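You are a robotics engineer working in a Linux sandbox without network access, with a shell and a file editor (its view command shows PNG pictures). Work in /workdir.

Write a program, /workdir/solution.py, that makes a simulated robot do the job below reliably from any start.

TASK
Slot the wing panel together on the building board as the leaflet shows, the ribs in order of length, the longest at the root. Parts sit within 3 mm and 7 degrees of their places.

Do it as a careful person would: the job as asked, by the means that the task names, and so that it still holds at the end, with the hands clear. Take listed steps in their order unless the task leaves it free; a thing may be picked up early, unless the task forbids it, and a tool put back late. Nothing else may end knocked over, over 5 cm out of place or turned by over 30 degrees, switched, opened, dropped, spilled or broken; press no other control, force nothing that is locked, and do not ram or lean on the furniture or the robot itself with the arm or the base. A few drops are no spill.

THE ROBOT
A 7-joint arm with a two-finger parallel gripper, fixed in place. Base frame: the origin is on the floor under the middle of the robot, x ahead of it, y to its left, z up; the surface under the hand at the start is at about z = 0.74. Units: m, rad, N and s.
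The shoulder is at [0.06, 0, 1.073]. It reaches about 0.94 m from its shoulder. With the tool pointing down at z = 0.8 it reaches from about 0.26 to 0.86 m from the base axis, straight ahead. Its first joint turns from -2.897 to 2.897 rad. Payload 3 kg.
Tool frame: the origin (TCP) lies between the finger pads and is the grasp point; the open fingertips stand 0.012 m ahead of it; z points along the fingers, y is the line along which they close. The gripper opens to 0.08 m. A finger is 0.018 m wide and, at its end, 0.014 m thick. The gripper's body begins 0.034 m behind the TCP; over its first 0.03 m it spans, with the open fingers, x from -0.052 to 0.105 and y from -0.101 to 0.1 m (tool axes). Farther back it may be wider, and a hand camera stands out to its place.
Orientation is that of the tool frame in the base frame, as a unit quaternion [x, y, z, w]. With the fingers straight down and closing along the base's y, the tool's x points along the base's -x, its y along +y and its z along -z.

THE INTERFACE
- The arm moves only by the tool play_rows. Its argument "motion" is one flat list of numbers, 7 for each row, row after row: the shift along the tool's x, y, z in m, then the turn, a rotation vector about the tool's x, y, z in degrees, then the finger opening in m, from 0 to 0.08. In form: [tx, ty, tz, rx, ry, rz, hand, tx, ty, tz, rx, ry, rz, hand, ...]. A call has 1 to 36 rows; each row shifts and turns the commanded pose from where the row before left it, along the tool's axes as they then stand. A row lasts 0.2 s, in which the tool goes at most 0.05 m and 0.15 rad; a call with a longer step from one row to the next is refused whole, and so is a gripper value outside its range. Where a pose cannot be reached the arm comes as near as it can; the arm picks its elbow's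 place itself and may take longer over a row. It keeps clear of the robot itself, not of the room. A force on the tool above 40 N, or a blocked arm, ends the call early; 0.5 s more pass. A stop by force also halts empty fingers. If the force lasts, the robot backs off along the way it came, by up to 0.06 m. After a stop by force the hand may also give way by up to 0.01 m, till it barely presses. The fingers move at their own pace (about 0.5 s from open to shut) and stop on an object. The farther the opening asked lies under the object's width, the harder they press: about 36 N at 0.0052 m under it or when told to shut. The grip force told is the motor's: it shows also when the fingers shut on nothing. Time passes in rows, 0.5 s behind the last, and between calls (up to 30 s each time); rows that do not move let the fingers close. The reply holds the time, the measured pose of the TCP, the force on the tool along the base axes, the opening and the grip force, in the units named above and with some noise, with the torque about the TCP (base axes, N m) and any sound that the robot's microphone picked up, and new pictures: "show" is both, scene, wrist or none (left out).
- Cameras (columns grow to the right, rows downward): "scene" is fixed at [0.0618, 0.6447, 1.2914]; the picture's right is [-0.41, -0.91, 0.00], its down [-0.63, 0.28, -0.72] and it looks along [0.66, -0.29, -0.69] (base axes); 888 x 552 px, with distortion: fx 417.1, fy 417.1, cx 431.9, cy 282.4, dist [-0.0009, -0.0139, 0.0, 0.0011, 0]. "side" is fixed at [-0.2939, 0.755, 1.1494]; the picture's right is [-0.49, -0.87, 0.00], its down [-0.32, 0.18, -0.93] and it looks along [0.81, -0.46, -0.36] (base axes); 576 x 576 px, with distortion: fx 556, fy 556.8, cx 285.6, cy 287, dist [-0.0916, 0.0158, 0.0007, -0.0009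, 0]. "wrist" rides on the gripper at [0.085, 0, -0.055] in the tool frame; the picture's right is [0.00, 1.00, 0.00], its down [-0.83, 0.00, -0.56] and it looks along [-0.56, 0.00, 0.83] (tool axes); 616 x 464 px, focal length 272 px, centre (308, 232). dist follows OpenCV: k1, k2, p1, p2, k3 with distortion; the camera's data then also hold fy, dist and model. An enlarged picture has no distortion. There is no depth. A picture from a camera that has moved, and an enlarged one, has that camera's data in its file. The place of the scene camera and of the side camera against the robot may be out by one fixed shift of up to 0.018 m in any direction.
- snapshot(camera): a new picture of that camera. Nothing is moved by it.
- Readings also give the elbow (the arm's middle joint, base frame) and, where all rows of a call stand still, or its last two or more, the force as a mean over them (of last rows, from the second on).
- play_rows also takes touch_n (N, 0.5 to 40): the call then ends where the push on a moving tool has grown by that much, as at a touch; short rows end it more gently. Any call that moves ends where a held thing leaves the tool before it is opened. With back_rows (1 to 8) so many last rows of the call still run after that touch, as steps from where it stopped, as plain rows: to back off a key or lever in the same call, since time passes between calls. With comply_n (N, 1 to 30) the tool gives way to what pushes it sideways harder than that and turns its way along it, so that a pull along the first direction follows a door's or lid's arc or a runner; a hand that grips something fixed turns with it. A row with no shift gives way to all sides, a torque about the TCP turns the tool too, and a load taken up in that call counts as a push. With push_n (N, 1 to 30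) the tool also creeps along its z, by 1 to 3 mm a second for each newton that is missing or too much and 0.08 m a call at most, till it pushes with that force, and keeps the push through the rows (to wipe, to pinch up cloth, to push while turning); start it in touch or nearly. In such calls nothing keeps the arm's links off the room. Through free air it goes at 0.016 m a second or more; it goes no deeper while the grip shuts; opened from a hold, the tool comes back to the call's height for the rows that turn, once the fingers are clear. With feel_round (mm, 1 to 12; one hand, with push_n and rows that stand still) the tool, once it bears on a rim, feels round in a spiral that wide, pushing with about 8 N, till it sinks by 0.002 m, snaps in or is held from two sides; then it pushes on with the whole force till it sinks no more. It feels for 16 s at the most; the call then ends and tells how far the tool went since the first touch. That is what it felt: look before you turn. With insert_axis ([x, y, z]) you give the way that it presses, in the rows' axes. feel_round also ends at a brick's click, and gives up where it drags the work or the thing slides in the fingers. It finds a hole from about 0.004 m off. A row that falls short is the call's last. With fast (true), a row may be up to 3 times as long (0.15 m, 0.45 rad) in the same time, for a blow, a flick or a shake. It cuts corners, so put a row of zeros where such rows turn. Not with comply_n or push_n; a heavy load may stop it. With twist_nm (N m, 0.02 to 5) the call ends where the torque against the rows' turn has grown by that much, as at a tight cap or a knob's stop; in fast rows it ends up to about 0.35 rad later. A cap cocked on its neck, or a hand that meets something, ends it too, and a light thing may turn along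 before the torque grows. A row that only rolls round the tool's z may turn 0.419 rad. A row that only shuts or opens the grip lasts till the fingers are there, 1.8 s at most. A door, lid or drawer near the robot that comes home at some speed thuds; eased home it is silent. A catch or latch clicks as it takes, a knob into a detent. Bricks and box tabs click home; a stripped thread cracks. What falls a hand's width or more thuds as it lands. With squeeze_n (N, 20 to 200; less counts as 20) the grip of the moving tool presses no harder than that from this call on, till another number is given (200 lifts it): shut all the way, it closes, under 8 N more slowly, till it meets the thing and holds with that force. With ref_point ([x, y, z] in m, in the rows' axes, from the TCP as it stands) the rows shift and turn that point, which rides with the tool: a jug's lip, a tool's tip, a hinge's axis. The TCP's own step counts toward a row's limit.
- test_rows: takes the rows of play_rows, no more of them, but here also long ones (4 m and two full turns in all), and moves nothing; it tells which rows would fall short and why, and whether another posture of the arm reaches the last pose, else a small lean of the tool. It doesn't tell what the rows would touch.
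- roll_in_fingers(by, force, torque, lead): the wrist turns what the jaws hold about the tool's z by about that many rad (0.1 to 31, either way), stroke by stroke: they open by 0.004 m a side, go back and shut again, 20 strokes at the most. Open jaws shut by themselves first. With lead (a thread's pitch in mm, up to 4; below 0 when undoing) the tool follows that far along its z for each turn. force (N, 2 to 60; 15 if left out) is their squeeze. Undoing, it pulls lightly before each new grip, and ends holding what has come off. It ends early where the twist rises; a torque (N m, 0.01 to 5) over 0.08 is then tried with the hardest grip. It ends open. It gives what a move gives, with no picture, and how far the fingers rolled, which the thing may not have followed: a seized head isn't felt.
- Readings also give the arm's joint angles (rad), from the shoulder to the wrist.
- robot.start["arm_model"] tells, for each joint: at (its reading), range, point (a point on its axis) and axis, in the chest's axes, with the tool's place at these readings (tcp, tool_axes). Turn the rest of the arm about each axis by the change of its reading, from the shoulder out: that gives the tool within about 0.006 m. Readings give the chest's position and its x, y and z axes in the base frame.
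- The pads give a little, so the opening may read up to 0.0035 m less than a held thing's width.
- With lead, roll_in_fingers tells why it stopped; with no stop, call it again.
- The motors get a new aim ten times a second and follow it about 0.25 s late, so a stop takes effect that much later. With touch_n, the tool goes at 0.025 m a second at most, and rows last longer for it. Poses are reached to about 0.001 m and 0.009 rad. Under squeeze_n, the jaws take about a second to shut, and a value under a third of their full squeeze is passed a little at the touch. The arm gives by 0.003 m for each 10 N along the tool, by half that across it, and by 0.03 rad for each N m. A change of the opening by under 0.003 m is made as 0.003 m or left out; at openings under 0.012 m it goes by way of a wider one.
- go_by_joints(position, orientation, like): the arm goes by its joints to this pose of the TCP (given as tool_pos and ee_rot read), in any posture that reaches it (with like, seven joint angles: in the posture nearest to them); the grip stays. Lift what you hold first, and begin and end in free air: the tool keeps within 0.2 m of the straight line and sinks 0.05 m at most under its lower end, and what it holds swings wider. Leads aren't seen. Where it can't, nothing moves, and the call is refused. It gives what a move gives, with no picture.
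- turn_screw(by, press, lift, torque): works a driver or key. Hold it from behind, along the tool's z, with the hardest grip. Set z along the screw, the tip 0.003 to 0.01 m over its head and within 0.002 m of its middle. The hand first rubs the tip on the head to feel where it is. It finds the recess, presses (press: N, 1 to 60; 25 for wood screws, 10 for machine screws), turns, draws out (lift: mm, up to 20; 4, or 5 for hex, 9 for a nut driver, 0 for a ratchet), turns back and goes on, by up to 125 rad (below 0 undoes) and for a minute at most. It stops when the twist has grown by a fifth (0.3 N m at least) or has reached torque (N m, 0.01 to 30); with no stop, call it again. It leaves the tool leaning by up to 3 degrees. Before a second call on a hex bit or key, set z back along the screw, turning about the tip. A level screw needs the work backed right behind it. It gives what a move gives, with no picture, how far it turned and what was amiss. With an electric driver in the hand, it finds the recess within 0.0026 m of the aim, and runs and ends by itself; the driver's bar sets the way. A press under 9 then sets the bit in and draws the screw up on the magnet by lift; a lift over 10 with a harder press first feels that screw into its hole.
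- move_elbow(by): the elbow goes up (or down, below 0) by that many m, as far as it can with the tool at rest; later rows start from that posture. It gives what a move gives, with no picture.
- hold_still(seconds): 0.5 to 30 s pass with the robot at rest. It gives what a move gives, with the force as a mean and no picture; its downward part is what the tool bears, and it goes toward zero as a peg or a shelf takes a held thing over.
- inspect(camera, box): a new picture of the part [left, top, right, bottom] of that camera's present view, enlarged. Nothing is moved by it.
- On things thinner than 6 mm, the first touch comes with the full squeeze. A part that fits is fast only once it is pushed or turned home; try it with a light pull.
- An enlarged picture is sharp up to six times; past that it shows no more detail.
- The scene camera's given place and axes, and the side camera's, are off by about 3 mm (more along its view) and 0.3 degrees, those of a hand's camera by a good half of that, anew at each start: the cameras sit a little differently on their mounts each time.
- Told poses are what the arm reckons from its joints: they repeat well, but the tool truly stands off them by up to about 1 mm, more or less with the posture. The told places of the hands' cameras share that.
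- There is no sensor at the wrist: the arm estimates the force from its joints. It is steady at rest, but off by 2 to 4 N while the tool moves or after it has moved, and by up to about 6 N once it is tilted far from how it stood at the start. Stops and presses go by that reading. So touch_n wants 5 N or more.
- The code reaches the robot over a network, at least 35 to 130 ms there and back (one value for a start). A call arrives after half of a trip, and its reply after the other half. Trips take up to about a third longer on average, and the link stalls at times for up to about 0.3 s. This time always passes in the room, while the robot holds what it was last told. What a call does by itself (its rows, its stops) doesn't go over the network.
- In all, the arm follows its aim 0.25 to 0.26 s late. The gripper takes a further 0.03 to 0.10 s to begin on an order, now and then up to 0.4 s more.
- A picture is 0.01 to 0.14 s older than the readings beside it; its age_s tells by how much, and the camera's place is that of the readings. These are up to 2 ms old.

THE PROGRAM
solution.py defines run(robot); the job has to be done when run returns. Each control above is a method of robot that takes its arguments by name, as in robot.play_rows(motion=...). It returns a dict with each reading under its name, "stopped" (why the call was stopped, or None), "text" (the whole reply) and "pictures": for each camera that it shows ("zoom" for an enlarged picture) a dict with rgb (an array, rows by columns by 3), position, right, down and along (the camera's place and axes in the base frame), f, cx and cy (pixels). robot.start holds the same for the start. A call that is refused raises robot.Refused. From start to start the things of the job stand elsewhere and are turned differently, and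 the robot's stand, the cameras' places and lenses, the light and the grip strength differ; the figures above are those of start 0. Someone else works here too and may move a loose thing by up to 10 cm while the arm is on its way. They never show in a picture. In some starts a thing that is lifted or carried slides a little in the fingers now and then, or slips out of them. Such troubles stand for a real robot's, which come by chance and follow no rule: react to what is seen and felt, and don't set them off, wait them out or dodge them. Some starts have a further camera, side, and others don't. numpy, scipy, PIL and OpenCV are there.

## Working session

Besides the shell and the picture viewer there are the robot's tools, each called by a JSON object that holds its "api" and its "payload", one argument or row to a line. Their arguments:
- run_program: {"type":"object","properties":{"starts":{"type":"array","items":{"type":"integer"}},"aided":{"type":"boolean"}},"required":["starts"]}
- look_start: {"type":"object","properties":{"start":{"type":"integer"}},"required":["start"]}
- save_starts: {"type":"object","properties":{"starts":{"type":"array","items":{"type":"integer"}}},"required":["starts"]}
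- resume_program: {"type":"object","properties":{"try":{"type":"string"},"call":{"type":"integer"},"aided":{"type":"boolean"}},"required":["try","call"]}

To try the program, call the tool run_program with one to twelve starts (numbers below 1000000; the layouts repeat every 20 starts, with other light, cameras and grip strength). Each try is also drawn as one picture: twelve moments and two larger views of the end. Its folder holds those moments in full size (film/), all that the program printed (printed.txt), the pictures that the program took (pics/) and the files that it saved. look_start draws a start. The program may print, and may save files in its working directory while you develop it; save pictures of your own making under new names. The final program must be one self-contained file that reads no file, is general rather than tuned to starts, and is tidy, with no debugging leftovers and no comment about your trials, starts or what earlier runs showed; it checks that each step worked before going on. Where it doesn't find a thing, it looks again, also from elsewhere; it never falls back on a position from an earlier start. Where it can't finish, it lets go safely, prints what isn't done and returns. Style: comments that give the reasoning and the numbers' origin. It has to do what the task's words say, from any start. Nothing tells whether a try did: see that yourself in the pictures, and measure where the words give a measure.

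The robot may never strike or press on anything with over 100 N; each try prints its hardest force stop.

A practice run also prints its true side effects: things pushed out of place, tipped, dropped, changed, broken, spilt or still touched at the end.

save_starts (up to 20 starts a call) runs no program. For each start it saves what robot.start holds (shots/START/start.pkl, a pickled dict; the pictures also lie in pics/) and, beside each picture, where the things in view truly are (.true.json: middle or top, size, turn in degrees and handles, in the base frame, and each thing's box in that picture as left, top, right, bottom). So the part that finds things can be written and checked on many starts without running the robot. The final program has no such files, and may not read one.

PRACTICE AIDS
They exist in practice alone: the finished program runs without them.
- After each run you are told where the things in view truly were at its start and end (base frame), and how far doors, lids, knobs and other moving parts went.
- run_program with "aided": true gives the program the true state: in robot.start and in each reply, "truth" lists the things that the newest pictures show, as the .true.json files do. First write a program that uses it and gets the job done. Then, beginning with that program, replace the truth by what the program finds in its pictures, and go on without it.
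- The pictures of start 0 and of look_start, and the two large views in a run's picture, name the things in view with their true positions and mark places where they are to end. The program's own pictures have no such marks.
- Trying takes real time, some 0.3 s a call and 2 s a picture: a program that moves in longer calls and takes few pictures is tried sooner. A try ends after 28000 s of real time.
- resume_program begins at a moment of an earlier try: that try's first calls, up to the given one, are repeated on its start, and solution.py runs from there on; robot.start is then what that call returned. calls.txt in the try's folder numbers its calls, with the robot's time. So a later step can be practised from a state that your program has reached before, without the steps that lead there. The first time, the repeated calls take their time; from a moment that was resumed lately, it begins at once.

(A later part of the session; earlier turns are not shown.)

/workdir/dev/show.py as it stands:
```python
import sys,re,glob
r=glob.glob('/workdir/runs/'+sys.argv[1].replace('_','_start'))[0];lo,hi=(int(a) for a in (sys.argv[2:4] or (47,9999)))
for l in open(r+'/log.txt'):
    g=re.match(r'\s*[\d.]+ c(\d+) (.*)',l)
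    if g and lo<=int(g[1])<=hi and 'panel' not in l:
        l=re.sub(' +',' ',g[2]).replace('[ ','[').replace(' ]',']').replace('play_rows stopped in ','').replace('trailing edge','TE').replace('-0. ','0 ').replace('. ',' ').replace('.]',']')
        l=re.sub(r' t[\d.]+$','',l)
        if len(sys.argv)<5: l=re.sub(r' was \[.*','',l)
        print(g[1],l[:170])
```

{"api": "resume_program", "payload": {
  "try": "039_start132",
  "call": 297
}}

```text
start 132: the program ran to its end; ended at 1124 s after 115 calls; force stops 2, the hardest at 40 N; side effects: none; picture: runs/041_start132/film.png
truly, at the start (base frame, m): main spar middle [0.523, 0.457, 0.757], turned 0.0 degrees; low spar middle [0.526, 0.419, 0.755], turned -2.0 degrees; trailing edge middle [0.523, 0.314, 0.752], turned 0.0 degrees; leading edge middle [0.526, 0.346, 0.753], turned -1.0 degrees; carbon spar middle [0.523, 0.39, 0.751], turned 0.0 degrees; wing rib middle [0.437, -0.23, 0.759], turned 0.0 degrees; wing rib middle [0.609, -0.21, 0.759], turned 0.0 degrees; wing rib middle [0.43, -0.15, 0.759], turned 0.0 degrees; wing rib middle [0.602, -0.25, 0.759], turned 0.0 degrees; wing rib middle [0.423, -0.27, 0.759], turned 0.0 degrees; wing rib middle [0.42, -0.19, 0.759], turned 0.0 degrees; wing rib middle [0.591, -0.17, 0.759], turned 0.0 degrees; wing servo middle [0.594, 0.099, 0.755], turned -100.0 degrees; wing servo middle [0.611, 0.006, 0.755], turned -93.0 degrees
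truly, at the end (base frame, m): main spar middle [0.423, 0.085, 0.759], turned 90.0 degrees; low spar middle [0.459, 0.085, 0.757], turned 90.0 degrees; trailing edge middle [0.521, 0.085, 0.754], turned 82.0 degrees; leading edge middle [0.526, 0.346, 0.753], turned -1.0 degrees; carbon spar middle [0.523, 0.39, 0.751], turned 0.0 degrees; wing rib middle [0.457, 0.235, 0.763], turned 0.0 degrees; wing rib middle [0.609, -0.21, 0.759], turned 0.0 degrees; wing rib middle [0.622, 0.225, 0.753], turned 90.0 degrees; wing rib middle [0.602, -0.25, 0.759], turned 0.0 degrees; wing rib middle [0.423, -0.27, 0.759], turned 0.0 degrees; wing rib middle [0.42, -0.19, 0.759], turned 0.0 degrees; wing rib middle [0.591, -0.17, 0.759], turned 0.0 degrees; wing servo middle [0.623, 0.085, 0.755], turned -90.0 degrees; wing servo middle [0.611, 0.006, 0.755], turned -93.0 degrees; battery deck middle [0.523, 0.53, 0.748], turned -90.0 degrees; wing leaflet middle [0.818, 0.083, 0.873], turned -91.0 degrees
```

```bash
cd /workdir && python3 dev/show.py 041_132 0 999 | cut -c1-120 | grep -v "plan None\|WIDE\|False$" | head -40
```

```text
10 close rib 1 True 117 [216.3 -59 -2.8 88.2 0 -81.6] 117 70 5 62 6
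10  plan [-12.3 -11.6 13.3 8 0 90] 26.5 [-105.7 -106.5 -8.5 180 0 -90]
15  pick [216.4 -60.3 -0.7 88.2 0.3 -81.5] w25.3 [-1.6 -0.8 -4.9]
23 STAND park rib 1 True
29 close rib 1 True 123 [-107 -104.6 -9 179.1 0 -89.9] 123 58 58
34 close servo 1 True 112 [-14.2 170.6 -9.7 80.2 0.3 0.5] 112
34  plan [0 0 25 0 0 0] 13 [0 200 -10 90 0 0]
38  pick [-14.3 170.3 -9.6 80.3 0.2 0.5] w12.3 [-0.6 -0.5 -0.1]
46 STAND park servo 1 True
51 close servo 1 True 118 [-0.5 199.9 -9.6 90.3 0 -0.5] 118
56 close rib 1 True 124 [-107.2 -104.6 -8.9 179.1 0 -89.7] 124 58 55
56  plan [-12.3 -11.6 13.3 8 0 90] 26.5 [9.4 148 1.5 180 0 -90]
61  stop row 3: touch [-93.8 -118.2 3.2] [0 -0.5 0.8] w32.3
62  pick [-105.9 -104.7 -7.2 179.1 0.2 -89.6] w25.3 [0.1 -0.1 -1.3]
73  stop row 13: touch [-8.3 157.1 8] [0.2 -0.2 3.6] w0.0
75  shove [-7.5 146 6] [-7.5 145 -9]
75 STAND rib 1 True
80 close rib 1 True 115 [8.3 151.6 -9 -180 -0.1 -46.8] 115
85  shove [-24 157.3 -8.4] [-24 144.4 -8.4]
85 STAND steepen rib 1 True
97 close rib 1 True 105 [8.3 143.3 -10.5 -179.8 0 0.6] 105 55 55
97  plan [18 0 23 0 0 0] 3 [-150 0.2 0 90 0 0]
101  pick [8.4 143.3 -10.1 -179.8 -0.1 0.3] w2.7 [-0.1 -0.1 0.2]
106  seat [0.2 0 -0.2] [-0.9 -1.3 5.4]
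115 close rib 1 True 113 [-149.6 0.3 -0.6 90.2 0 0.1] 113 56
115 END cpu 30
```

```bash
cd /workdir && dev/build.sh final && python3 dev/names.py; awk 'length>120{print FNR}' solution.py; grep -n -i "debug\|trial\|start [0-9]\|layout\|truth\|todo\|open(" solution.py; diff -u dev/src_run033/f_job.py src/f_job.py | grep '^[+-]' | cut -c1-125; rm -rf dev/src_run042; cp -r src dev/src_run042; md5sum solution.py
```

```text
1742 solution.py
unused local edges add_plate
never used []
unknown attrs {'CELL'}
1098:        def is_open(way):
--- dev/src_run033/f_job.py	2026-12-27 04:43:50.029126124 +0000
+++ src/f_job.py	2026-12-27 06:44:26.263443681 +0000
+        self.arm.unwind()
+        cramp = arm.cramp(raised(tool, CARRY - tool[2, 3]))  # worst on the way, with the wrist nearer the shoulder
-                + arm.cramp(tool) / 3 + max(0, abs(arm.twist(tool)) - 90) / 20)
+                + cramp / 3 + max(0, abs(arm.twist(tool)) - 90) / 20)
-            part.misses = 0
+            part.taken, part.misses = True, 0
+    def drag(self, part, heading, length):
+        """Presses the shut fingertips lightly on the part's highest point, if there is room, and draws it along."""
+        arm = self.arm
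+        points = apply(part.at, part.shape.points)
+        top = points[points[:, 2].argmax()] + (0, 0, TIP)
+        tool = min((tool_pose(top, heading + turn) for turn in (90, 270)), key=lambda tool: abs(arm.twist(tool)))
+        by = length * direction(heading)
+        lane = np.vstack([apply(shifted(tool, share * by), finger_points(0)) for share in np.linspace(0, 1, 15)])
+        if clearance(lane, [self.leaflet, *self.obstacles(part)]) < 0.5:
+            return False
+        arm.opening = 0
+        if self.travel(raised(tool, 35)):
+            self.lower(raised(tool, -4), LIGHT)
+            arm.go(shifted(arm.tool, by), step=5, push_n=6)
+            part.at, part.dropped = shifted(part.at, by), True
+        self.lift()
+        return True
+
-            outwards = -15 * edge[:3, 1]  # the fingers need room there
-            goals = [goal for goal in self.free(part, goals, 2) if self.free(part, [shifted(goal, outwards)], 12)]
+            outwards = -15 * edge[:3, 1]  # the fingers need room there, and the arm has to get above it
+            goals = [goal for goal in self.free(part, goals, 2) if self.free(part, [shifted(goal, outwards)], 12)
+                     and not self.arm.cramp(tool_pose(apply(goal, shape.middle / 2) + outwards + (0, 0, CARRY), 0))]
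-        """Tips a strip that stands on its narrow side, by a push above its middle from the roomier side."""
+        """Tips a strip that stands on its narrow side, from the roomier side. The push is only 2.5 under its top,
+        or it would slide."""
-        self.shove(*(part.middle + (0, 0, 2) + reach * way for reach in (-12, 8)), across=way)
+        high_up = part.middle + (0, 0, part.shape.box.high[1] - 2.5)
+        self.shove(high_up - 12 * way, high_up + 8 * way, across=way)
-        """Pushes a part that has no room for the fingers beside it to where it has, by the shortest free way."""
+        """Takes a part that has no room for the fingers beside it to where it has, by the shortest free way: by a
+        push or, if the fingers don't get behind it, by dragging it lengthwise."""
-        for length, turn in product((25, 45, 80, 120, 160, 200), (0, 180, 90, 270)):
+        lengths = (25, 45, 80, 120, 160, 200)
+        ways = [*product([self.push], lengths, (0, 180, 90, 270)), *product([self.drag], lengths, (0, 180))]
+        for shift, length, turn in ways:
-                    and self.push(part, heading, length)):
+                    and shift(part, heading, length)):
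1b95a495f429540af3fa3422b5970eca  solution.py
```

{"api": "run_program", "payload": {
  "starts": [200,221,242,263,284,305,326,347,368,389]
}}

```text
start 200: the program ran to its end; ended at 771 s after 367 calls; force stops 0; side effects: none; picture: runs/042_start200/film.png
truly, at the start (base frame, m): main spar middle [0.223, 0.581, 0.757], turned 47.0 degrees; low spar middle [0.247, 0.564, 0.755], turned 45.0 degrees; trailing edge middle [0.354, 0.503, 0.752], turned 43.0 degrees; leading edge middle [0.304, 0.515, 0.753], turned 44.0 degrees; carbon spar middle [0.271, 0.54, 0.751], turned 45.0 degrees; wing rib middle [0.649, 0.04, 0.759], turned 45.0 degrees; wing rib middle [0.756, 0.176, 0.759], turned 45.0 degrees; wing rib middle [0.587, 0.092, 0.759], turned 45.0 degrees; wing rib middle [0.779, 0.143, 0.759], turned 45.0 degrees; wing rib middle [0.667, 0.002, 0.759], turned 45.0 degrees; wing rib middle [0.608, 0.056, 0.759], turned 45.0 degrees; wing rib middle [0.715, 0.192, 0.759], turned 45.0 degrees; wing servo middle [0.472, 0.501, 0.755], turned 45.0 degrees; wing servo middle [0.606, 0.303, 0.755], turned 104.0 degrees; battery deck middle [0.172, 0.639, 0.748], turned -45.0 degrees; white propeller middle [0.078, 0.623, 0.747], turned -45.0 degrees
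truly, at the end (base frame, m): main spar middle [0.416, 0.253, 0.759], turned 135.0 degrees; low spar middle [0.441, 0.279, 0.757], turned 135.0 degrees; trailing edge middle [0.486, 0.324, 0.754], turned 127.0 degrees; leading edge middle [0.389, 0.227, 0.759], turned 135.0 degrees; carbon spar middle [0.415, 0.254, 0.774], turned 135.0 degrees; wing rib middle [0.333, 0.383, 0.763], turned 45.0 degrees; wing rib middle [0.367, 0.346, 0.763], turned 45.0 degrees; wing rib middle [0.399, 0.308, 0.763], turned 44.0 degrees; wing rib middle [0.432, 0.27, 0.763], turned 45.0 degrees; wing rib middle [0.465, 0.233, 0.763], turned 45.0 degrees; wing rib middle [0.498, 0.195, 0.763], turned 45.0 degrees; wing rib middle [0.531, 0.157, 0.763], turned 45.0 degrees; wing servo middle [0.481, 0.213, 0.766], turned -45.0 degrees; wing servo middle [0.374, 0.319, 0.766], turned -45.0 degrees; wing leaflet middle [0.71, 0.467, 0.873], turned -47.0 degrees

start 221: the program ran to its end; ended at 802 s after 389 calls; force stops 0; side effects: none; picture: runs/042_start221/film.png
truly, at the start (base frame, m): main spar middle [0.294, 0.658, 0.757], turned 45.0 degrees; low spar middle [0.32, 0.624, 0.755], turned 45.0 degrees; trailing edge middle [0.395, 0.556, 0.752], turned 45.0 degrees; leading edge middle [0.343, 0.553, 0.753], turned 43.0 degrees; carbon spar middle [0.342, 0.61, 0.751], turned 45.0 degrees; wing rib middle [0.719, 0.111, 0.759], turned 45.0 degrees; wing rib middle [0.826, 0.247, 0.759], turned 45.0 degrees; wing rib middle [0.647, 0.139, 0.759], turned 43.0 degrees; wing rib middle [0.85, 0.213, 0.759], turned 45.0 degrees; wing rib middle [0.738, 0.073, 0.759], turned 45.0 degrees; wing rib middle [0.679, 0.127, 0.759], turned 45.0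 degrees; wing rib middle [0.786, 0.263, 0.759], turned 45.0 degrees; wing servo middle [0.647, 0.442, 0.755], turned 88.0 degrees; wing servo middle [0.524, 0.56, 0.755], turned -30.0 degrees
truly, at the end (base frame, m): main spar middle [0.487, 0.324, 0.759], turned 135.0 degrees; low spar middle [0.512, 0.349, 0.757], turned 135.0 degrees; trailing edge middle [0.556, 0.394, 0.754], turned 127.0 degrees; leading edge middle [0.46, 0.298, 0.759], turned 135.0 degrees; carbon spar middle [0.487, 0.324, 0.774], turned 135.0 degrees; wing rib middle [0.405, 0.454, 0.763], turned 45.0 degrees; wing rib middle [0.438, 0.416, 0.763], turned 45.0 degrees; wing rib middle [0.471, 0.379, 0.763], turned 45.0 degrees; wing rib middle [0.504, 0.341, 0.763], turned 45.0 degrees; wing rib middle [0.537, 0.303, 0.763], turned 46.0 degrees; wing rib middle [0.569, 0.265, 0.763], turned 45.0 degrees; wing rib middle [0.602, 0.227, 0.763], turned 45.0 degrees; wing servo middle [0.447, 0.389, 0.766], turned -45.0 degrees; wing servo middle [0.553, 0.284, 0.766], turned -44.0 degrees; wing leaflet middle [0.764, 0.601, 0.873], turned -43.0 degrees

start 242: the program ran to its end; ended at 821 s after 400 calls; force stops 0; side effects: none; picture: runs/042_start242/film.png
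truly, at the start (base frame, m): main spar middle [0.219, 0.671, 0.754], turned 46.0 degrees; low spar middle [0.249, 0.637, 0.755], turned 50.0 degrees; trailing edge middle [0.331, 0.552, 0.752], turned 47.0 degrees; leading edge middle [0.296, 0.585, 0.753], turned 45.0 degrees; carbon spar middle [0.271, 0.61, 0.751], turned 45.0 degrees; wing rib middle [0.649, 0.111, 0.759], turned 45.0 degrees; wing rib middle [0.756, 0.247, 0.759], turned 45.0 degrees; wing rib middle [0.594, 0.154, 0.759], turned 41.0 degrees; wing rib middle [0.779, 0.213, 0.759], turned 45.0 degrees; wing rib middle [0.667, 0.073, 0.759], turned 45.0 degrees; wing rib middle [0.608, 0.127, 0.759], turned 45.0 degrees; wing rib middle [0.715, 0.263, 0.759], turned 45.0 degrees; wing servo middle [0.468, 0.524, 0.755], turned -118.0 degrees; wing servo middle [0.895, 0.225, 0.755], turned 73.0 degrees
truly, at the end (base frame, m): main spar middle [0.416, 0.324, 0.759], turned 135.0 degrees; low spar middle [0.441, 0.35, 0.757], turned 135.0 degrees; trailing edge middle [0.485, 0.394, 0.754], turned 127.0 degrees; leading edge middle [0.39, 0.298, 0.759], turned 135.0 degrees; carbon spar middle [0.416, 0.325, 0.774], turned 135.0 degrees; wing rib middle [0.334, 0.454, 0.763], turned 45.0 degrees; wing rib middle [0.366, 0.417, 0.763], turned 45.0 degrees; wing rib middle [0.4, 0.379, 0.763], turned 45.0 degrees; wing rib middle [0.433, 0.341, 0.763], turned 45.0 degrees; wing rib middle [0.465, 0.303, 0.763], turned 46.0 degrees; wing rib middle [0.499, 0.266, 0.763], turned 45.0 degrees; wing rib middle [0.531, 0.228, 0.763], turned 44.0 degrees; wing servo middle [0.481, 0.284, 0.766], turned -45.0 degrees; wing servo middle [0.375, 0.39, 0.766], turned -44.0 degrees; wing leaflet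 middle [0.717, 0.56, 0.873], turned -47.0 degrees

start 263: the program ran to its end; ended at 826 s after 393 calls; force stops 0; side effects: none; picture: runs/042_start263/film.png
truly, at the start (base frame, m): main spar middle [0.154, 0.682, 0.749], turned 48.0 degrees; low spar middle [0.211, 0.67, 0.755], turned 45.0 degrees; trailing edge middle [0.289, 0.592, 0.752], turned 45.0 degrees; leading edge middle [0.261, 0.62, 0.753], turned 45.0 degrees; carbon spar middle [0.235, 0.646, 0.751], turned 45.0 degrees; wing rib middle [0.613, 0.147, 0.759], turned 45.0 degrees; wing rib middle [0.72, 0.282, 0.759], turned 45.0 degrees; wing rib middle [0.555, 0.184, 0.759], turned 52.0 degrees; wing rib middle [0.744, 0.249, 0.759], turned 45.0 degrees; wing rib middle [0.632, 0.108, 0.759], turned 45.0 degrees; wing rib middle [0.573, 0.162, 0.759], turned 45.0 degrees; wing rib middle [0.68, 0.298, 0.759], turned 45.0 degrees; wing servo middle [0.495, 0.548, 0.755], turned -40.0 degrees; wing servo middle [0.333, 0.278, 0.755], turned 136.0 degrees; white propeller middle [-0.054, 0.631, 0.747], turned -45.0 degrees; orange propeller middle [-0.022, 0.664, 0.747], turned -45.0 degrees
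truly, at the end (base frame, m): main spar middle [0.38, 0.36, 0.759], turned 135.0 degrees; low spar middle [0.406, 0.385, 0.757], turned 135.0 degrees; trailing edge middle [0.45, 0.429, 0.754], turned 127.0 degrees; leading edge middle [0.354, 0.333, 0.759], turned 135.0 degrees; carbon spar middle [0.381, 0.359, 0.774], turned 135.0 degrees; wing rib middle [0.298, 0.49, 0.763], turned 45.0 degrees; wing rib middle [0.331, 0.452, 0.763], turned 45.0 degrees; wing rib middle [0.364, 0.414, 0.763], turned 46.0 degrees; wing rib middle [0.397, 0.376, 0.763], turned 45.0 degrees; wing rib middle [0.43, 0.338, 0.763], turned 45.0 degrees; wing rib middle [0.463, 0.301, 0.763], turned 45.0 degrees; wing rib middle [0.496, 0.263, 0.763], turned 45.0 degrees; wing servo middle [0.446, 0.319, 0.766], turned -45.0 degrees; wing servo middle [0.339, 0.425, 0.766], turned -45.0 degrees; wing leaflet middle [0.693, 0.59, 0.873], turned -47.0 degrees

start 284: the program ran to its end; ended at 806 s after 374 calls; force stops 0; side effects: none; picture: runs/042_start284/film.png
truly, at the start (base frame, m): main spar middle [0.277, 0.667, 0.749], turned 48.0 degrees; low spar middle [0.299, 0.644, 0.755], turned 47.0 degrees; trailing edge middle [0.374, 0.529, 0.752], turned 45.0 degrees; leading edge middle [0.372, 0.577, 0.753], turned 47.0 degrees; carbon spar middle [0.342, 0.61, 0.751], turned 45.0 degrees; wing rib middle [0.719, 0.111, 0.759], turned 45.0 degrees; wing rib middle [0.826, 0.247, 0.759], turned 45.0 degrees; wing rib middle [0.668, 0.146, 0.759], turned 47.0 degrees; wing rib middle [0.85, 0.213, 0.759], turned 45.0 degrees; wing rib middle [0.738, 0.073, 0.759], turned 45.0 degrees; wing rib middle [0.679, 0.127, 0.759], turned 45.0 degrees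; wing rib middle [0.786, 0.263, 0.759], turned 45.0 degrees; wing servo middle [0.55, 0.518, 0.755], turned 37.0 degrees; wing servo middle [0.636, 0.399, 0.755], turned -19.0 degrees
truly, at the end (base frame, m): main spar middle [0.487, 0.324, 0.759], turned 135.0 degrees; low spar middle [0.512, 0.349, 0.757], turned 135.0 degrees; trailing edge middle [0.556, 0.394, 0.754], turned 127.0 degrees; leading edge middle [0.461, 0.298, 0.759], turned 135.0 degrees; carbon spar middle [0.486, 0.325, 0.774], turned 135.0 degrees; wing rib middle [0.405, 0.454, 0.763], turned 45.0 degrees; wing rib middle [0.438, 0.416, 0.763], turned 45.0 degrees; wing rib middle [0.471, 0.379, 0.763], turned 45.0 degrees; wing rib middle [0.504, 0.341, 0.763], turned 45.0 degrees; wing rib middle [0.536, 0.303, 0.763], turned 45.0 degrees; wing rib middle [0.569, 0.265, 0.763], turned 45.0 degrees; wing rib middle [0.602, 0.227, 0.763], turned 45.0 degrees; wing servo middle [0.553, 0.283, 0.766], turned -45.0 degrees; wing servo middle [0.446, 0.389, 0.766], turned -45.0 degrees; wing leaflet middle [0.738, 0.619, 0.873], turned -48.0 degrees

start 305: the program ran to its end; ended at 790 s after 376 calls; force stops 0; side effects: none; picture: runs/042_start305/film.png
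truly, at the start (base frame, m): main spar middle [0.197, 0.671, 0.749], turned 45.0 degrees; low spar middle [0.236, 0.655, 0.755], turned 44.0 degrees; trailing edge middle [0.355, 0.572, 0.748], turned 38.0 degrees; leading edge middle [0.296, 0.585, 0.753], turned 45.0 degrees; carbon spar middle [0.271, 0.61, 0.751], turned 45.0 degrees; wing rib middle [0.649, 0.111, 0.759], turned 45.0 degrees; wing rib middle [0.756, 0.247, 0.759], turned 45.0 degrees; wing rib middle [0.587, 0.143, 0.759], turned 47.0 degrees; wing rib middle [0.779, 0.213, 0.759], turned 45.0 degrees; wing rib middle [0.667, 0.073, 0.759], turned 45.0 degrees; wing rib middle [0.608, 0.127, 0.759], turned 45.0 degrees; wing rib middle [0.715, 0.263, 0.759], turned 45.0 degrees; wing servo middle [0.556, 0.413, 0.755], turned 44.0 degrees; wing servo middle [0.399, 0.197, 0.755], turned -124.0 degrees; white propeller middle [-0.019, 0.596, 0.747], turned -45.0 degrees; orange propeller middle [0.013, 0.629, 0.747], turned -45.0 degrees
truly, at the end (base frame, m): main spar middle [0.416, 0.324, 0.759], turned 135.0 degrees; low spar middle [0.442, 0.349, 0.757], turned 135.0 degrees; trailing edge middle [0.486, 0.394, 0.754], turned 127.0 degrees; leading edge middle [0.389, 0.298, 0.759], turned 135.0 degrees; carbon spar middle [0.416, 0.324, 0.774], turned 135.0 degrees; wing rib middle [0.334, 0.454, 0.763], turned 44.0 degrees; wing rib middle [0.367, 0.416, 0.763], turned 45.0 degrees; wing rib middle [0.4, 0.378, 0.763], turned 44.0 degrees; wing rib middle [0.433, 0.341, 0.763], turned 45.0 degrees; wing rib middle [0.466, 0.303, 0.763], turned 45.0 degrees; wing rib middle [0.498, 0.265, 0.763], turned 45.0 degrees; wing rib middle [0.531, 0.227, 0.763], turned 44.0 degrees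; wing servo middle [0.375, 0.389, 0.766], turned -45.0 degrees; wing servo middle [0.482, 0.284, 0.766], turned -45.0 degrees; wing leaflet middle [0.705, 0.547, 0.873], turned -48.0 degrees

start 326: the program ran to its end; ended at 795 s after 384 calls; force stops 0; side effects: none; picture: runs/042_start326/film.png
truly, at the start (base frame, m): main spar middle [0.259, 0.622, 0.757], turned 45.0 degrees; low spar middle [0.282, 0.599, 0.755], turned 45.0 degrees; trailing edge middle [0.36, 0.521, 0.752], turned 45.0 degrees; leading edge middle [0.332, 0.549, 0.753], turned 45.0 degrees; carbon spar middle [0.306, 0.575, 0.751], turned 45.0 degrees; wing rib middle [0.684, 0.076, 0.759], turned 45.0 degrees; wing rib middle [0.791, 0.211, 0.759], turned 45.0 degrees; wing rib middle [0.622, 0.127, 0.759], turned 45.0 degrees; wing rib middle [0.814, 0.178, 0.759], turned 45.0 degrees; wing rib middle [0.702, 0.038, 0.759], turned 45.0 degrees; wing rib middle [0.643, 0.092, 0.759], turned 45.0 degrees; wing rib middle [0.75, 0.227, 0.759], turned 45.0 degrees; wing servo middle [0.491, 0.551, 0.755], turned 163.0 degrees; wing servo middle [0.899, 0.178, 0.755], turned 10.0 degrees
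truly, at the end (base frame, m): main spar middle [0.451, 0.289, 0.759], turned 135.0 degrees; low spar middle [0.477, 0.314, 0.757], turned 135.0 degrees; trailing edge middle [0.521, 0.359, 0.754], turned 127.0 degrees; leading edge middle [0.425, 0.263, 0.759], turned 135.0 degrees; carbon spar middle [0.451, 0.289, 0.774], turned 135.0 degrees; wing rib middle [0.369, 0.419, 0.763], turned 45.0 degrees; wing rib middle [0.402, 0.381, 0.763], turned 46.0 degrees; wing rib middle [0.435, 0.344, 0.763], turned 45.0 degrees; wing rib middle [0.468, 0.306, 0.763], turned 45.0 degrees; wing rib middle [0.501, 0.268, 0.763], turned 45.0 degrees; wing rib middle [0.534, 0.23, 0.763], turned 45.0 degrees; wing rib middle [0.567, 0.192, 0.763], turned 45.0 degrees; wing servo middle [0.517, 0.248, 0.766], turned -45.0 degrees; wing servo middle [0.411, 0.355, 0.766], turned -45.0 degrees; wing leaflet middle [0.791, 0.493, 0.873], turned -45.0 degrees

start 347: the program ran to its end; ended at 783 s after 375 calls; force stops 0; side effects: none; picture: runs/042_start347/film.png
truly, at the start (base frame, m): main spar middle [0.228, 0.668, 0.755], turned 48.0 degrees; low spar middle [0.282, 0.67, 0.755], turned 45.0 degrees; trailing edge middle [0.36, 0.592, 0.752], turned 45.0 degrees; leading edge middle [0.343, 0.619, 0.753], turned 45.0 degrees; carbon spar middle [0.306, 0.646, 0.751], turned 45.0 degrees; wing rib middle [0.684, 0.147, 0.759], turned 45.0 degrees; wing rib middle [0.791, 0.282, 0.759], turned 45.0 degrees; wing rib middle [0.622, 0.198, 0.759], turned 45.0 degrees; wing rib middle [0.814, 0.249, 0.759], turned 45.0 degrees; wing rib middle [0.702, 0.108, 0.759], turned 45.0 degrees; wing rib middle [0.643, 0.162, 0.759], turned 45.0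 degrees; wing rib middle [0.75, 0.298, 0.759], turned 45.0 degrees; wing servo middle [0.558, 0.488, 0.755], turned -50.0 degrees; wing servo middle [0.634, 0.434, 0.755], turned 74.0 degrees
truly, at the end (base frame, m): main spar middle [0.451, 0.359, 0.759], turned 135.0 degrees; low spar middle [0.477, 0.385, 0.757], turned 135.0 degrees; trailing edge middle [0.521, 0.43, 0.754], turned 127.0 degrees; leading edge middle [0.425, 0.334, 0.759], turned 135.0 degrees; carbon spar middle [0.451, 0.36, 0.774], turned 135.0 degrees; wing rib middle [0.369, 0.49, 0.763], turned 45.0 degrees; wing rib middle [0.402, 0.452, 0.763], turned 45.0 degrees; wing rib middle [0.435, 0.414, 0.763], turned 46.0 degrees; wing rib middle [0.468, 0.376, 0.763], turned 45.0 degrees; wing rib middle [0.501, 0.338, 0.763], turned 46.0 degrees; wing rib middle [0.534, 0.3, 0.763], turned 44.0 degrees; wing rib middle [0.567, 0.262, 0.763], turned 45.0 degrees; wing servo middle [0.411, 0.426, 0.766], turned -46.0 degrees; wing servo middle [0.517, 0.319, 0.766], turned -46.0 degrees; wing leaflet middle [0.715, 0.609, 0.873], turned -41.0 degrees

start 368: the program ran to its end; ended at 774 s after 367 calls; force stops 0; side effects: none; picture: runs/042_start368/film.png
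truly, at the start (base frame, m): main spar middle [0.259, 0.693, 0.757], turned 45.0 degrees; low spar middle [0.282, 0.67, 0.755], turned 45.0 degrees; trailing edge middle [0.389, 0.616, 0.752], turned 43.0 degrees; leading edge middle [0.332, 0.62, 0.753], turned 45.0 degrees; carbon spar middle [0.306, 0.646, 0.751], turned 45.0 degrees; wing rib middle [0.684, 0.147, 0.759], turned 45.0 degrees; wing rib middle [0.791, 0.282, 0.759], turned 45.0 degrees; wing rib middle [0.622, 0.198, 0.759], turned 45.0 degrees; wing rib middle [0.814, 0.249, 0.759], turned 45.0 degrees; wing rib middle [0.702, 0.108, 0.759], turned 45.0 degrees; wing rib middle [0.643, 0.162, 0.759], turned 45.0 degrees; wing rib middle [0.75, 0.298, 0.759], turned 45.0 degrees; wing servo middle [0.69, 0.338, 0.755], turned -108.0 degrees; wing servo middle [0.667, 0.42, 0.755], turned 91.0 degrees; white propeller middle [0.016, 0.631, 0.747], turned -45.0 degrees; orange propeller middle [0.049, 0.664, 0.747], turned -45.0 degrees
truly, at the end (base frame, m): main spar middle [0.451, 0.36, 0.759], turned 135.0 degrees; low spar middle [0.477, 0.385, 0.757], turned 135.0 degrees; trailing edge middle [0.521, 0.429, 0.754], turned 127.0 degrees; leading edge middle [0.425, 0.333, 0.759], turned 135.0 degrees; carbon spar middle [0.451, 0.359, 0.774], turned 135.0 degrees; wing rib middle [0.369, 0.49, 0.763], turned 45.0 degrees; wing rib middle [0.402, 0.452, 0.763], turned 45.0 degrees; wing rib middle [0.435, 0.414, 0.763], turned 45.0 degrees; wing rib middle [0.468, 0.376, 0.763], turned 45.0 degrees; wing rib middle [0.501, 0.338, 0.763], turned 45.0 degrees; wing rib middle [0.533, 0.301, 0.763], turned 45.0 degrees; wing rib middle [0.566, 0.263, 0.763], turned 45.0 degrees; wing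 servo middle [0.517, 0.319, 0.766], turned -45.0 degrees; wing servo middle [0.41, 0.425, 0.766], turned -45.0 degrees; wing leaflet middle [0.747, 0.592, 0.873], turned -39.0 degrees

start 389: the program ran to its end; ended at 785 s after 368 calls; force stops 0; side effects: none; picture: runs/042_start389/film.png
truly, at the start (base frame, m): main spar middle [0.246, 0.629, 0.749], turned 46.0 degrees; low spar middle [0.259, 0.572, 0.755], turned 49.0 degrees; trailing edge middle [0.355, 0.518, 0.752], turned 44.0 degrees; leading edge middle [0.332, 0.549, 0.753], turned 45.0 degrees; carbon spar middle [0.306, 0.575, 0.751], turned 45.0 degrees; wing rib middle [0.684, 0.076, 0.759], turned 45.0 degrees; wing rib middle [0.791, 0.211, 0.759], turned 45.0 degrees; wing rib middle [0.622, 0.127, 0.759], turned 45.0 degrees; wing rib middle [0.814, 0.178, 0.759], turned 45.0 degrees; wing rib middle [0.702, 0.038, 0.759], turned 45.0 degrees; wing rib middle [0.643, 0.092, 0.759], turned 45.0 degrees; wing rib middle [0.75, 0.227, 0.759], turned 45.0 degrees; wing servo middle [0.517, 0.509, 0.755], turned -72.0 degrees; wing servo middle [0.57, 0.418, 0.755], turned -163.0 degrees; wing leaflet middle [0.705, 0.566, 0.873], turned -46.0 degrees; battery deck middle [0.207, 0.674, 0.748], turned -45.0 degrees
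truly, at the end (base frame, m): main spar middle [0.451, 0.288, 0.759], turned 135.0 degrees; low spar middle [0.477, 0.314, 0.757], turned 135.0 degrees; trailing edge middle [0.521, 0.359, 0.754], turned 127.0 degrees; leading edge middle [0.425, 0.263, 0.759], turned 135.0 degrees; carbon spar middle [0.452, 0.288, 0.774], turned 135.0 degrees; wing rib middle [0.37, 0.419, 0.763], turned 45.0 degrees; wing rib middle [0.403, 0.381, 0.763], turned 45.0 degrees; wing rib middle [0.435, 0.343, 0.763], turned 45.0 degrees; wing rib middle [0.469, 0.305, 0.763], turned 45.0 degrees; wing rib middle [0.501, 0.267, 0.763], turned 45.0 degrees; wing rib middle [0.534, 0.23, 0.763], turned 44.0 degrees; wing rib middle [0.567, 0.192, 0.763], turned 45.0 degrees; wing servo middle [0.518, 0.248, 0.766], turned -46.0 degrees; wing servo middle [0.412, 0.354, 0.766], turned -46.0 degrees; wing leaflet middle [0.705, 0.566, 0.873], turned -46.0 degrees
```

```bash
cd /workdir && for d in runs/042_* runs/033_*; do echo "$d snap $(grep -c snapshot $d/calls.txt) inspect $(grep -c inspect $d/calls.txt) printed: $(wc -c < $d/printed.txt)"; done; ls runs/042_start200; md5sum solution.py
```

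```text
runs/042_start200 snap 24 inspect 70 printed: 0
runs/042_start221 snap 24 inspect 78 printed: 0
runs/042_start242 snap 25 inspect 74 printed: 0
runs/042_start263 snap 23 inspect 76 printed: 0
runs/042_start284 snap 24 inspect 70 printed: 0
runs/042_start305 snap 24 inspect 72 printed: 0
runs/042_start326 snap 25 inspect 72 printed: 0
runs/042_start347 snap 24 inspect 72 printed: 0
runs/042_start368 snap 24 inspect 72 printed: 0
runs/042_start389 snap 24 inspect 72 printed: 0
runs/033_start75 snap 23 inspect 72 printed: 0
runs/033_start82 snap 25 inspect 74 printed: 0
runs/033_start84 snap 25 inspect 74 printed: 0
runs/033_start86 snap 25 inspect 72 printed: 0
runs/033_start89 snap 24 inspect 70 printed: 0
runs/033_start92 snap 24 inspect 74 printed: 0
calls.txt
film
film.png
pics
printed.txt
solution.py
1b95a495f429540af3fa3422b5970eca  solution.py
```

View /workdir/runs/042_start263/film.png

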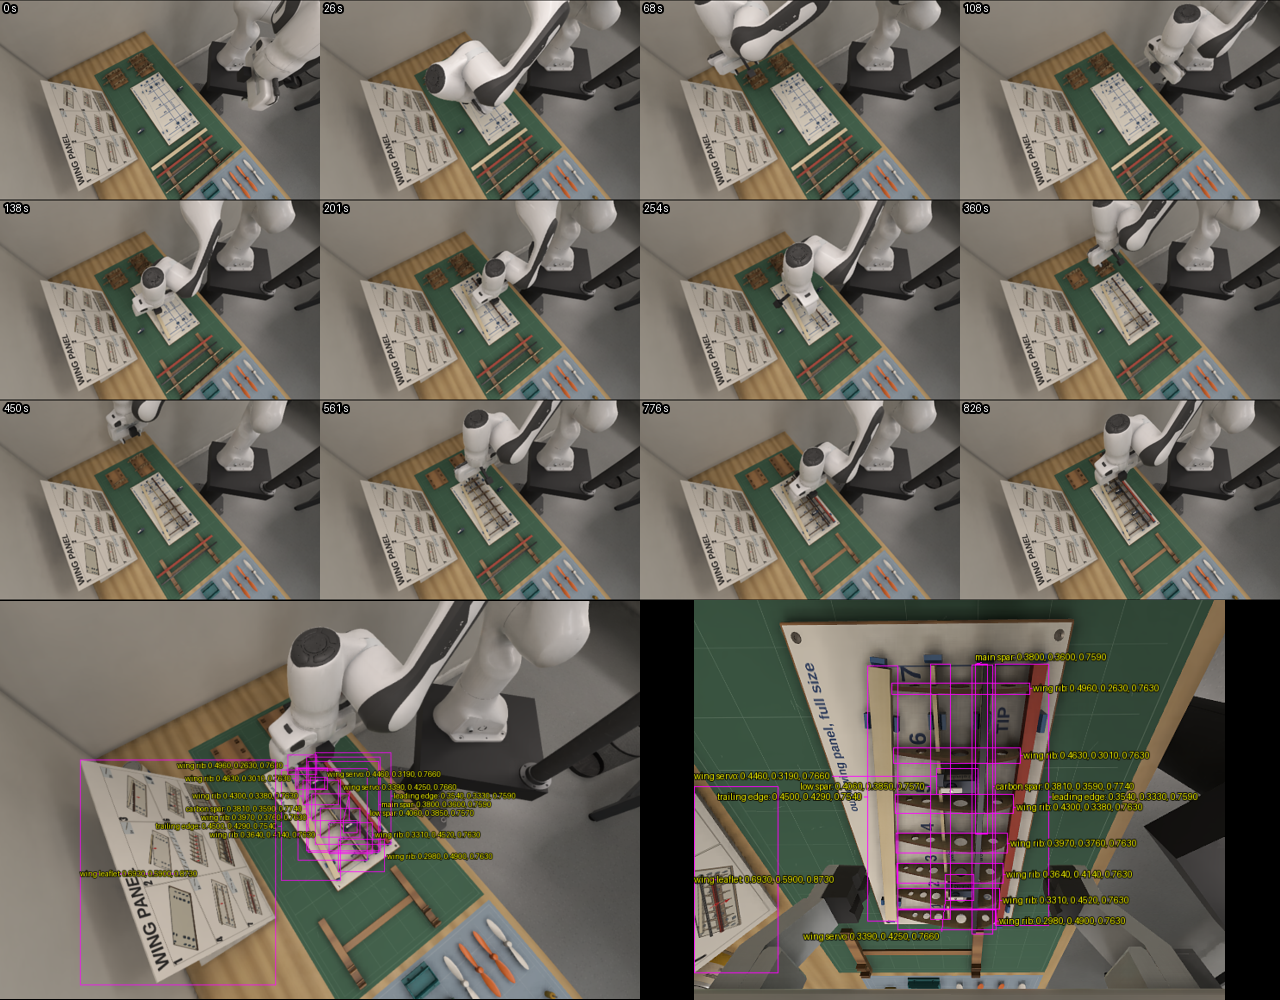

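```bash
cd /workdir && cat > dev/slips.py <<'E'
"""Number of moves between each last look before a grip and the next enlarged picture; a slip or a missed grip cuts it short."""
import sys,glob
for d in sorted(glob.glob('/workdir/runs/%s_*'%sys.argv[1])):
    C=[l.split()[3] for l in open(d+'/calls.txt')]
    first=C.index('inspect');out=[]
    for i in range(first,len(C)):
        if C[i]=='snapshot':
            j=C.index('inspect',i);n=C[i:j].count('play_rows');k=j
            while k<len(C) and C[k]!='snapshot': k+=1
            out.append('%d%s/%d'%(n,'!' if n<10 else '',C[j:k].count('inspect')))
    print(d[-8:],len(out),' '.join(out))
E
python3 dev/slips.py 033; python3 dev/slips.py 042
```

```text
_start75 14 7!/6 12/4 12/4 11/4 11/4 11/4 11/4 11/4 12/4 12/4 11/4 11/6 11/4 11/4
_start82 15 11/4 11/4 11/4 15/4 11/4 11/4 11/4 12/4 12/4 11/4 11/2 11/4 14/8 11/4 11/4
_start84 15 11/4 11/4 7!/4 13/4 11/4 11/4 11/4 12/4 11/4 11/4 11/4 11/4 12/6 11/4 11/4
_start86 15 11/4 11/4 12/4 11/4 11/4 12/4 12/4 11/4 12/4 11/4 11/2 11/4 11/6 11/4 12/4
_start89 14 12/4 11/4 12/4 11/4 11/4 11/4 11/4 11/4 11/4 11/4 12/4 11/6 12/4 13/4
_start92 15 12/4 8!/4 11/4 11/4 14/4 14/4 11/4 11/4 12/4 12/4 12/4 11/4 11/6 11/4 12/4
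start200 14 14/4 11/4 11/4 11/4 11/4 11/4 11/4 11/4 11/4 11/4 12/4 11/6 11/4 11/4
start221 14 12/4 12/4 11/4 11/4 11/4 11/4 11/4 11/4 11/4 12/4 11/4 11/8 11/4 12/10
start242 15 11/4 12/4 14/4 11/4 11/4 11/4 11/4 11/4 12/4 12/4 11/2 12/4 12/8 11/4 12/4
start263 14 12/4 14/4 12/4 11/4 12/4 12/4 11/4 12/4 12/4 11/4 15/4 12/8 11/4 12/8
start284 14 11/4 11/4 11/4 11/4 11/4 11/4 12/4 11/4 14/4 11/4 15/4 11/6 12/4 14/4
start305 14 11/4 11/4 12/4 11/4 11/4 12/4 11/4 11/4 11/4 11/4 12/4 12/8 11/4 11/4
start326 15 11/4 11/4 11/4 11/4 12/4 11/4 11/4 12/4 11/4 12/4 11/2 11/4 11/6 11/4 12/4
start347 14 12/4 11/4 11/4 12/4 11/4 11/4 11/4 12/4 11/4 11/4 12/4 12/8 11/4 11/4
start368 14 11/4 11/4 11/4 11/4 11/4 11/4 11/4 11/4 11/4 11/4 12/4 12/6 11/4 11/6
start389 14 11/4 11/4 12/4 11/4 11/4 12/4 11/4 12/4 12/4 11/4 12/4 11/8 11/4 11/4
```

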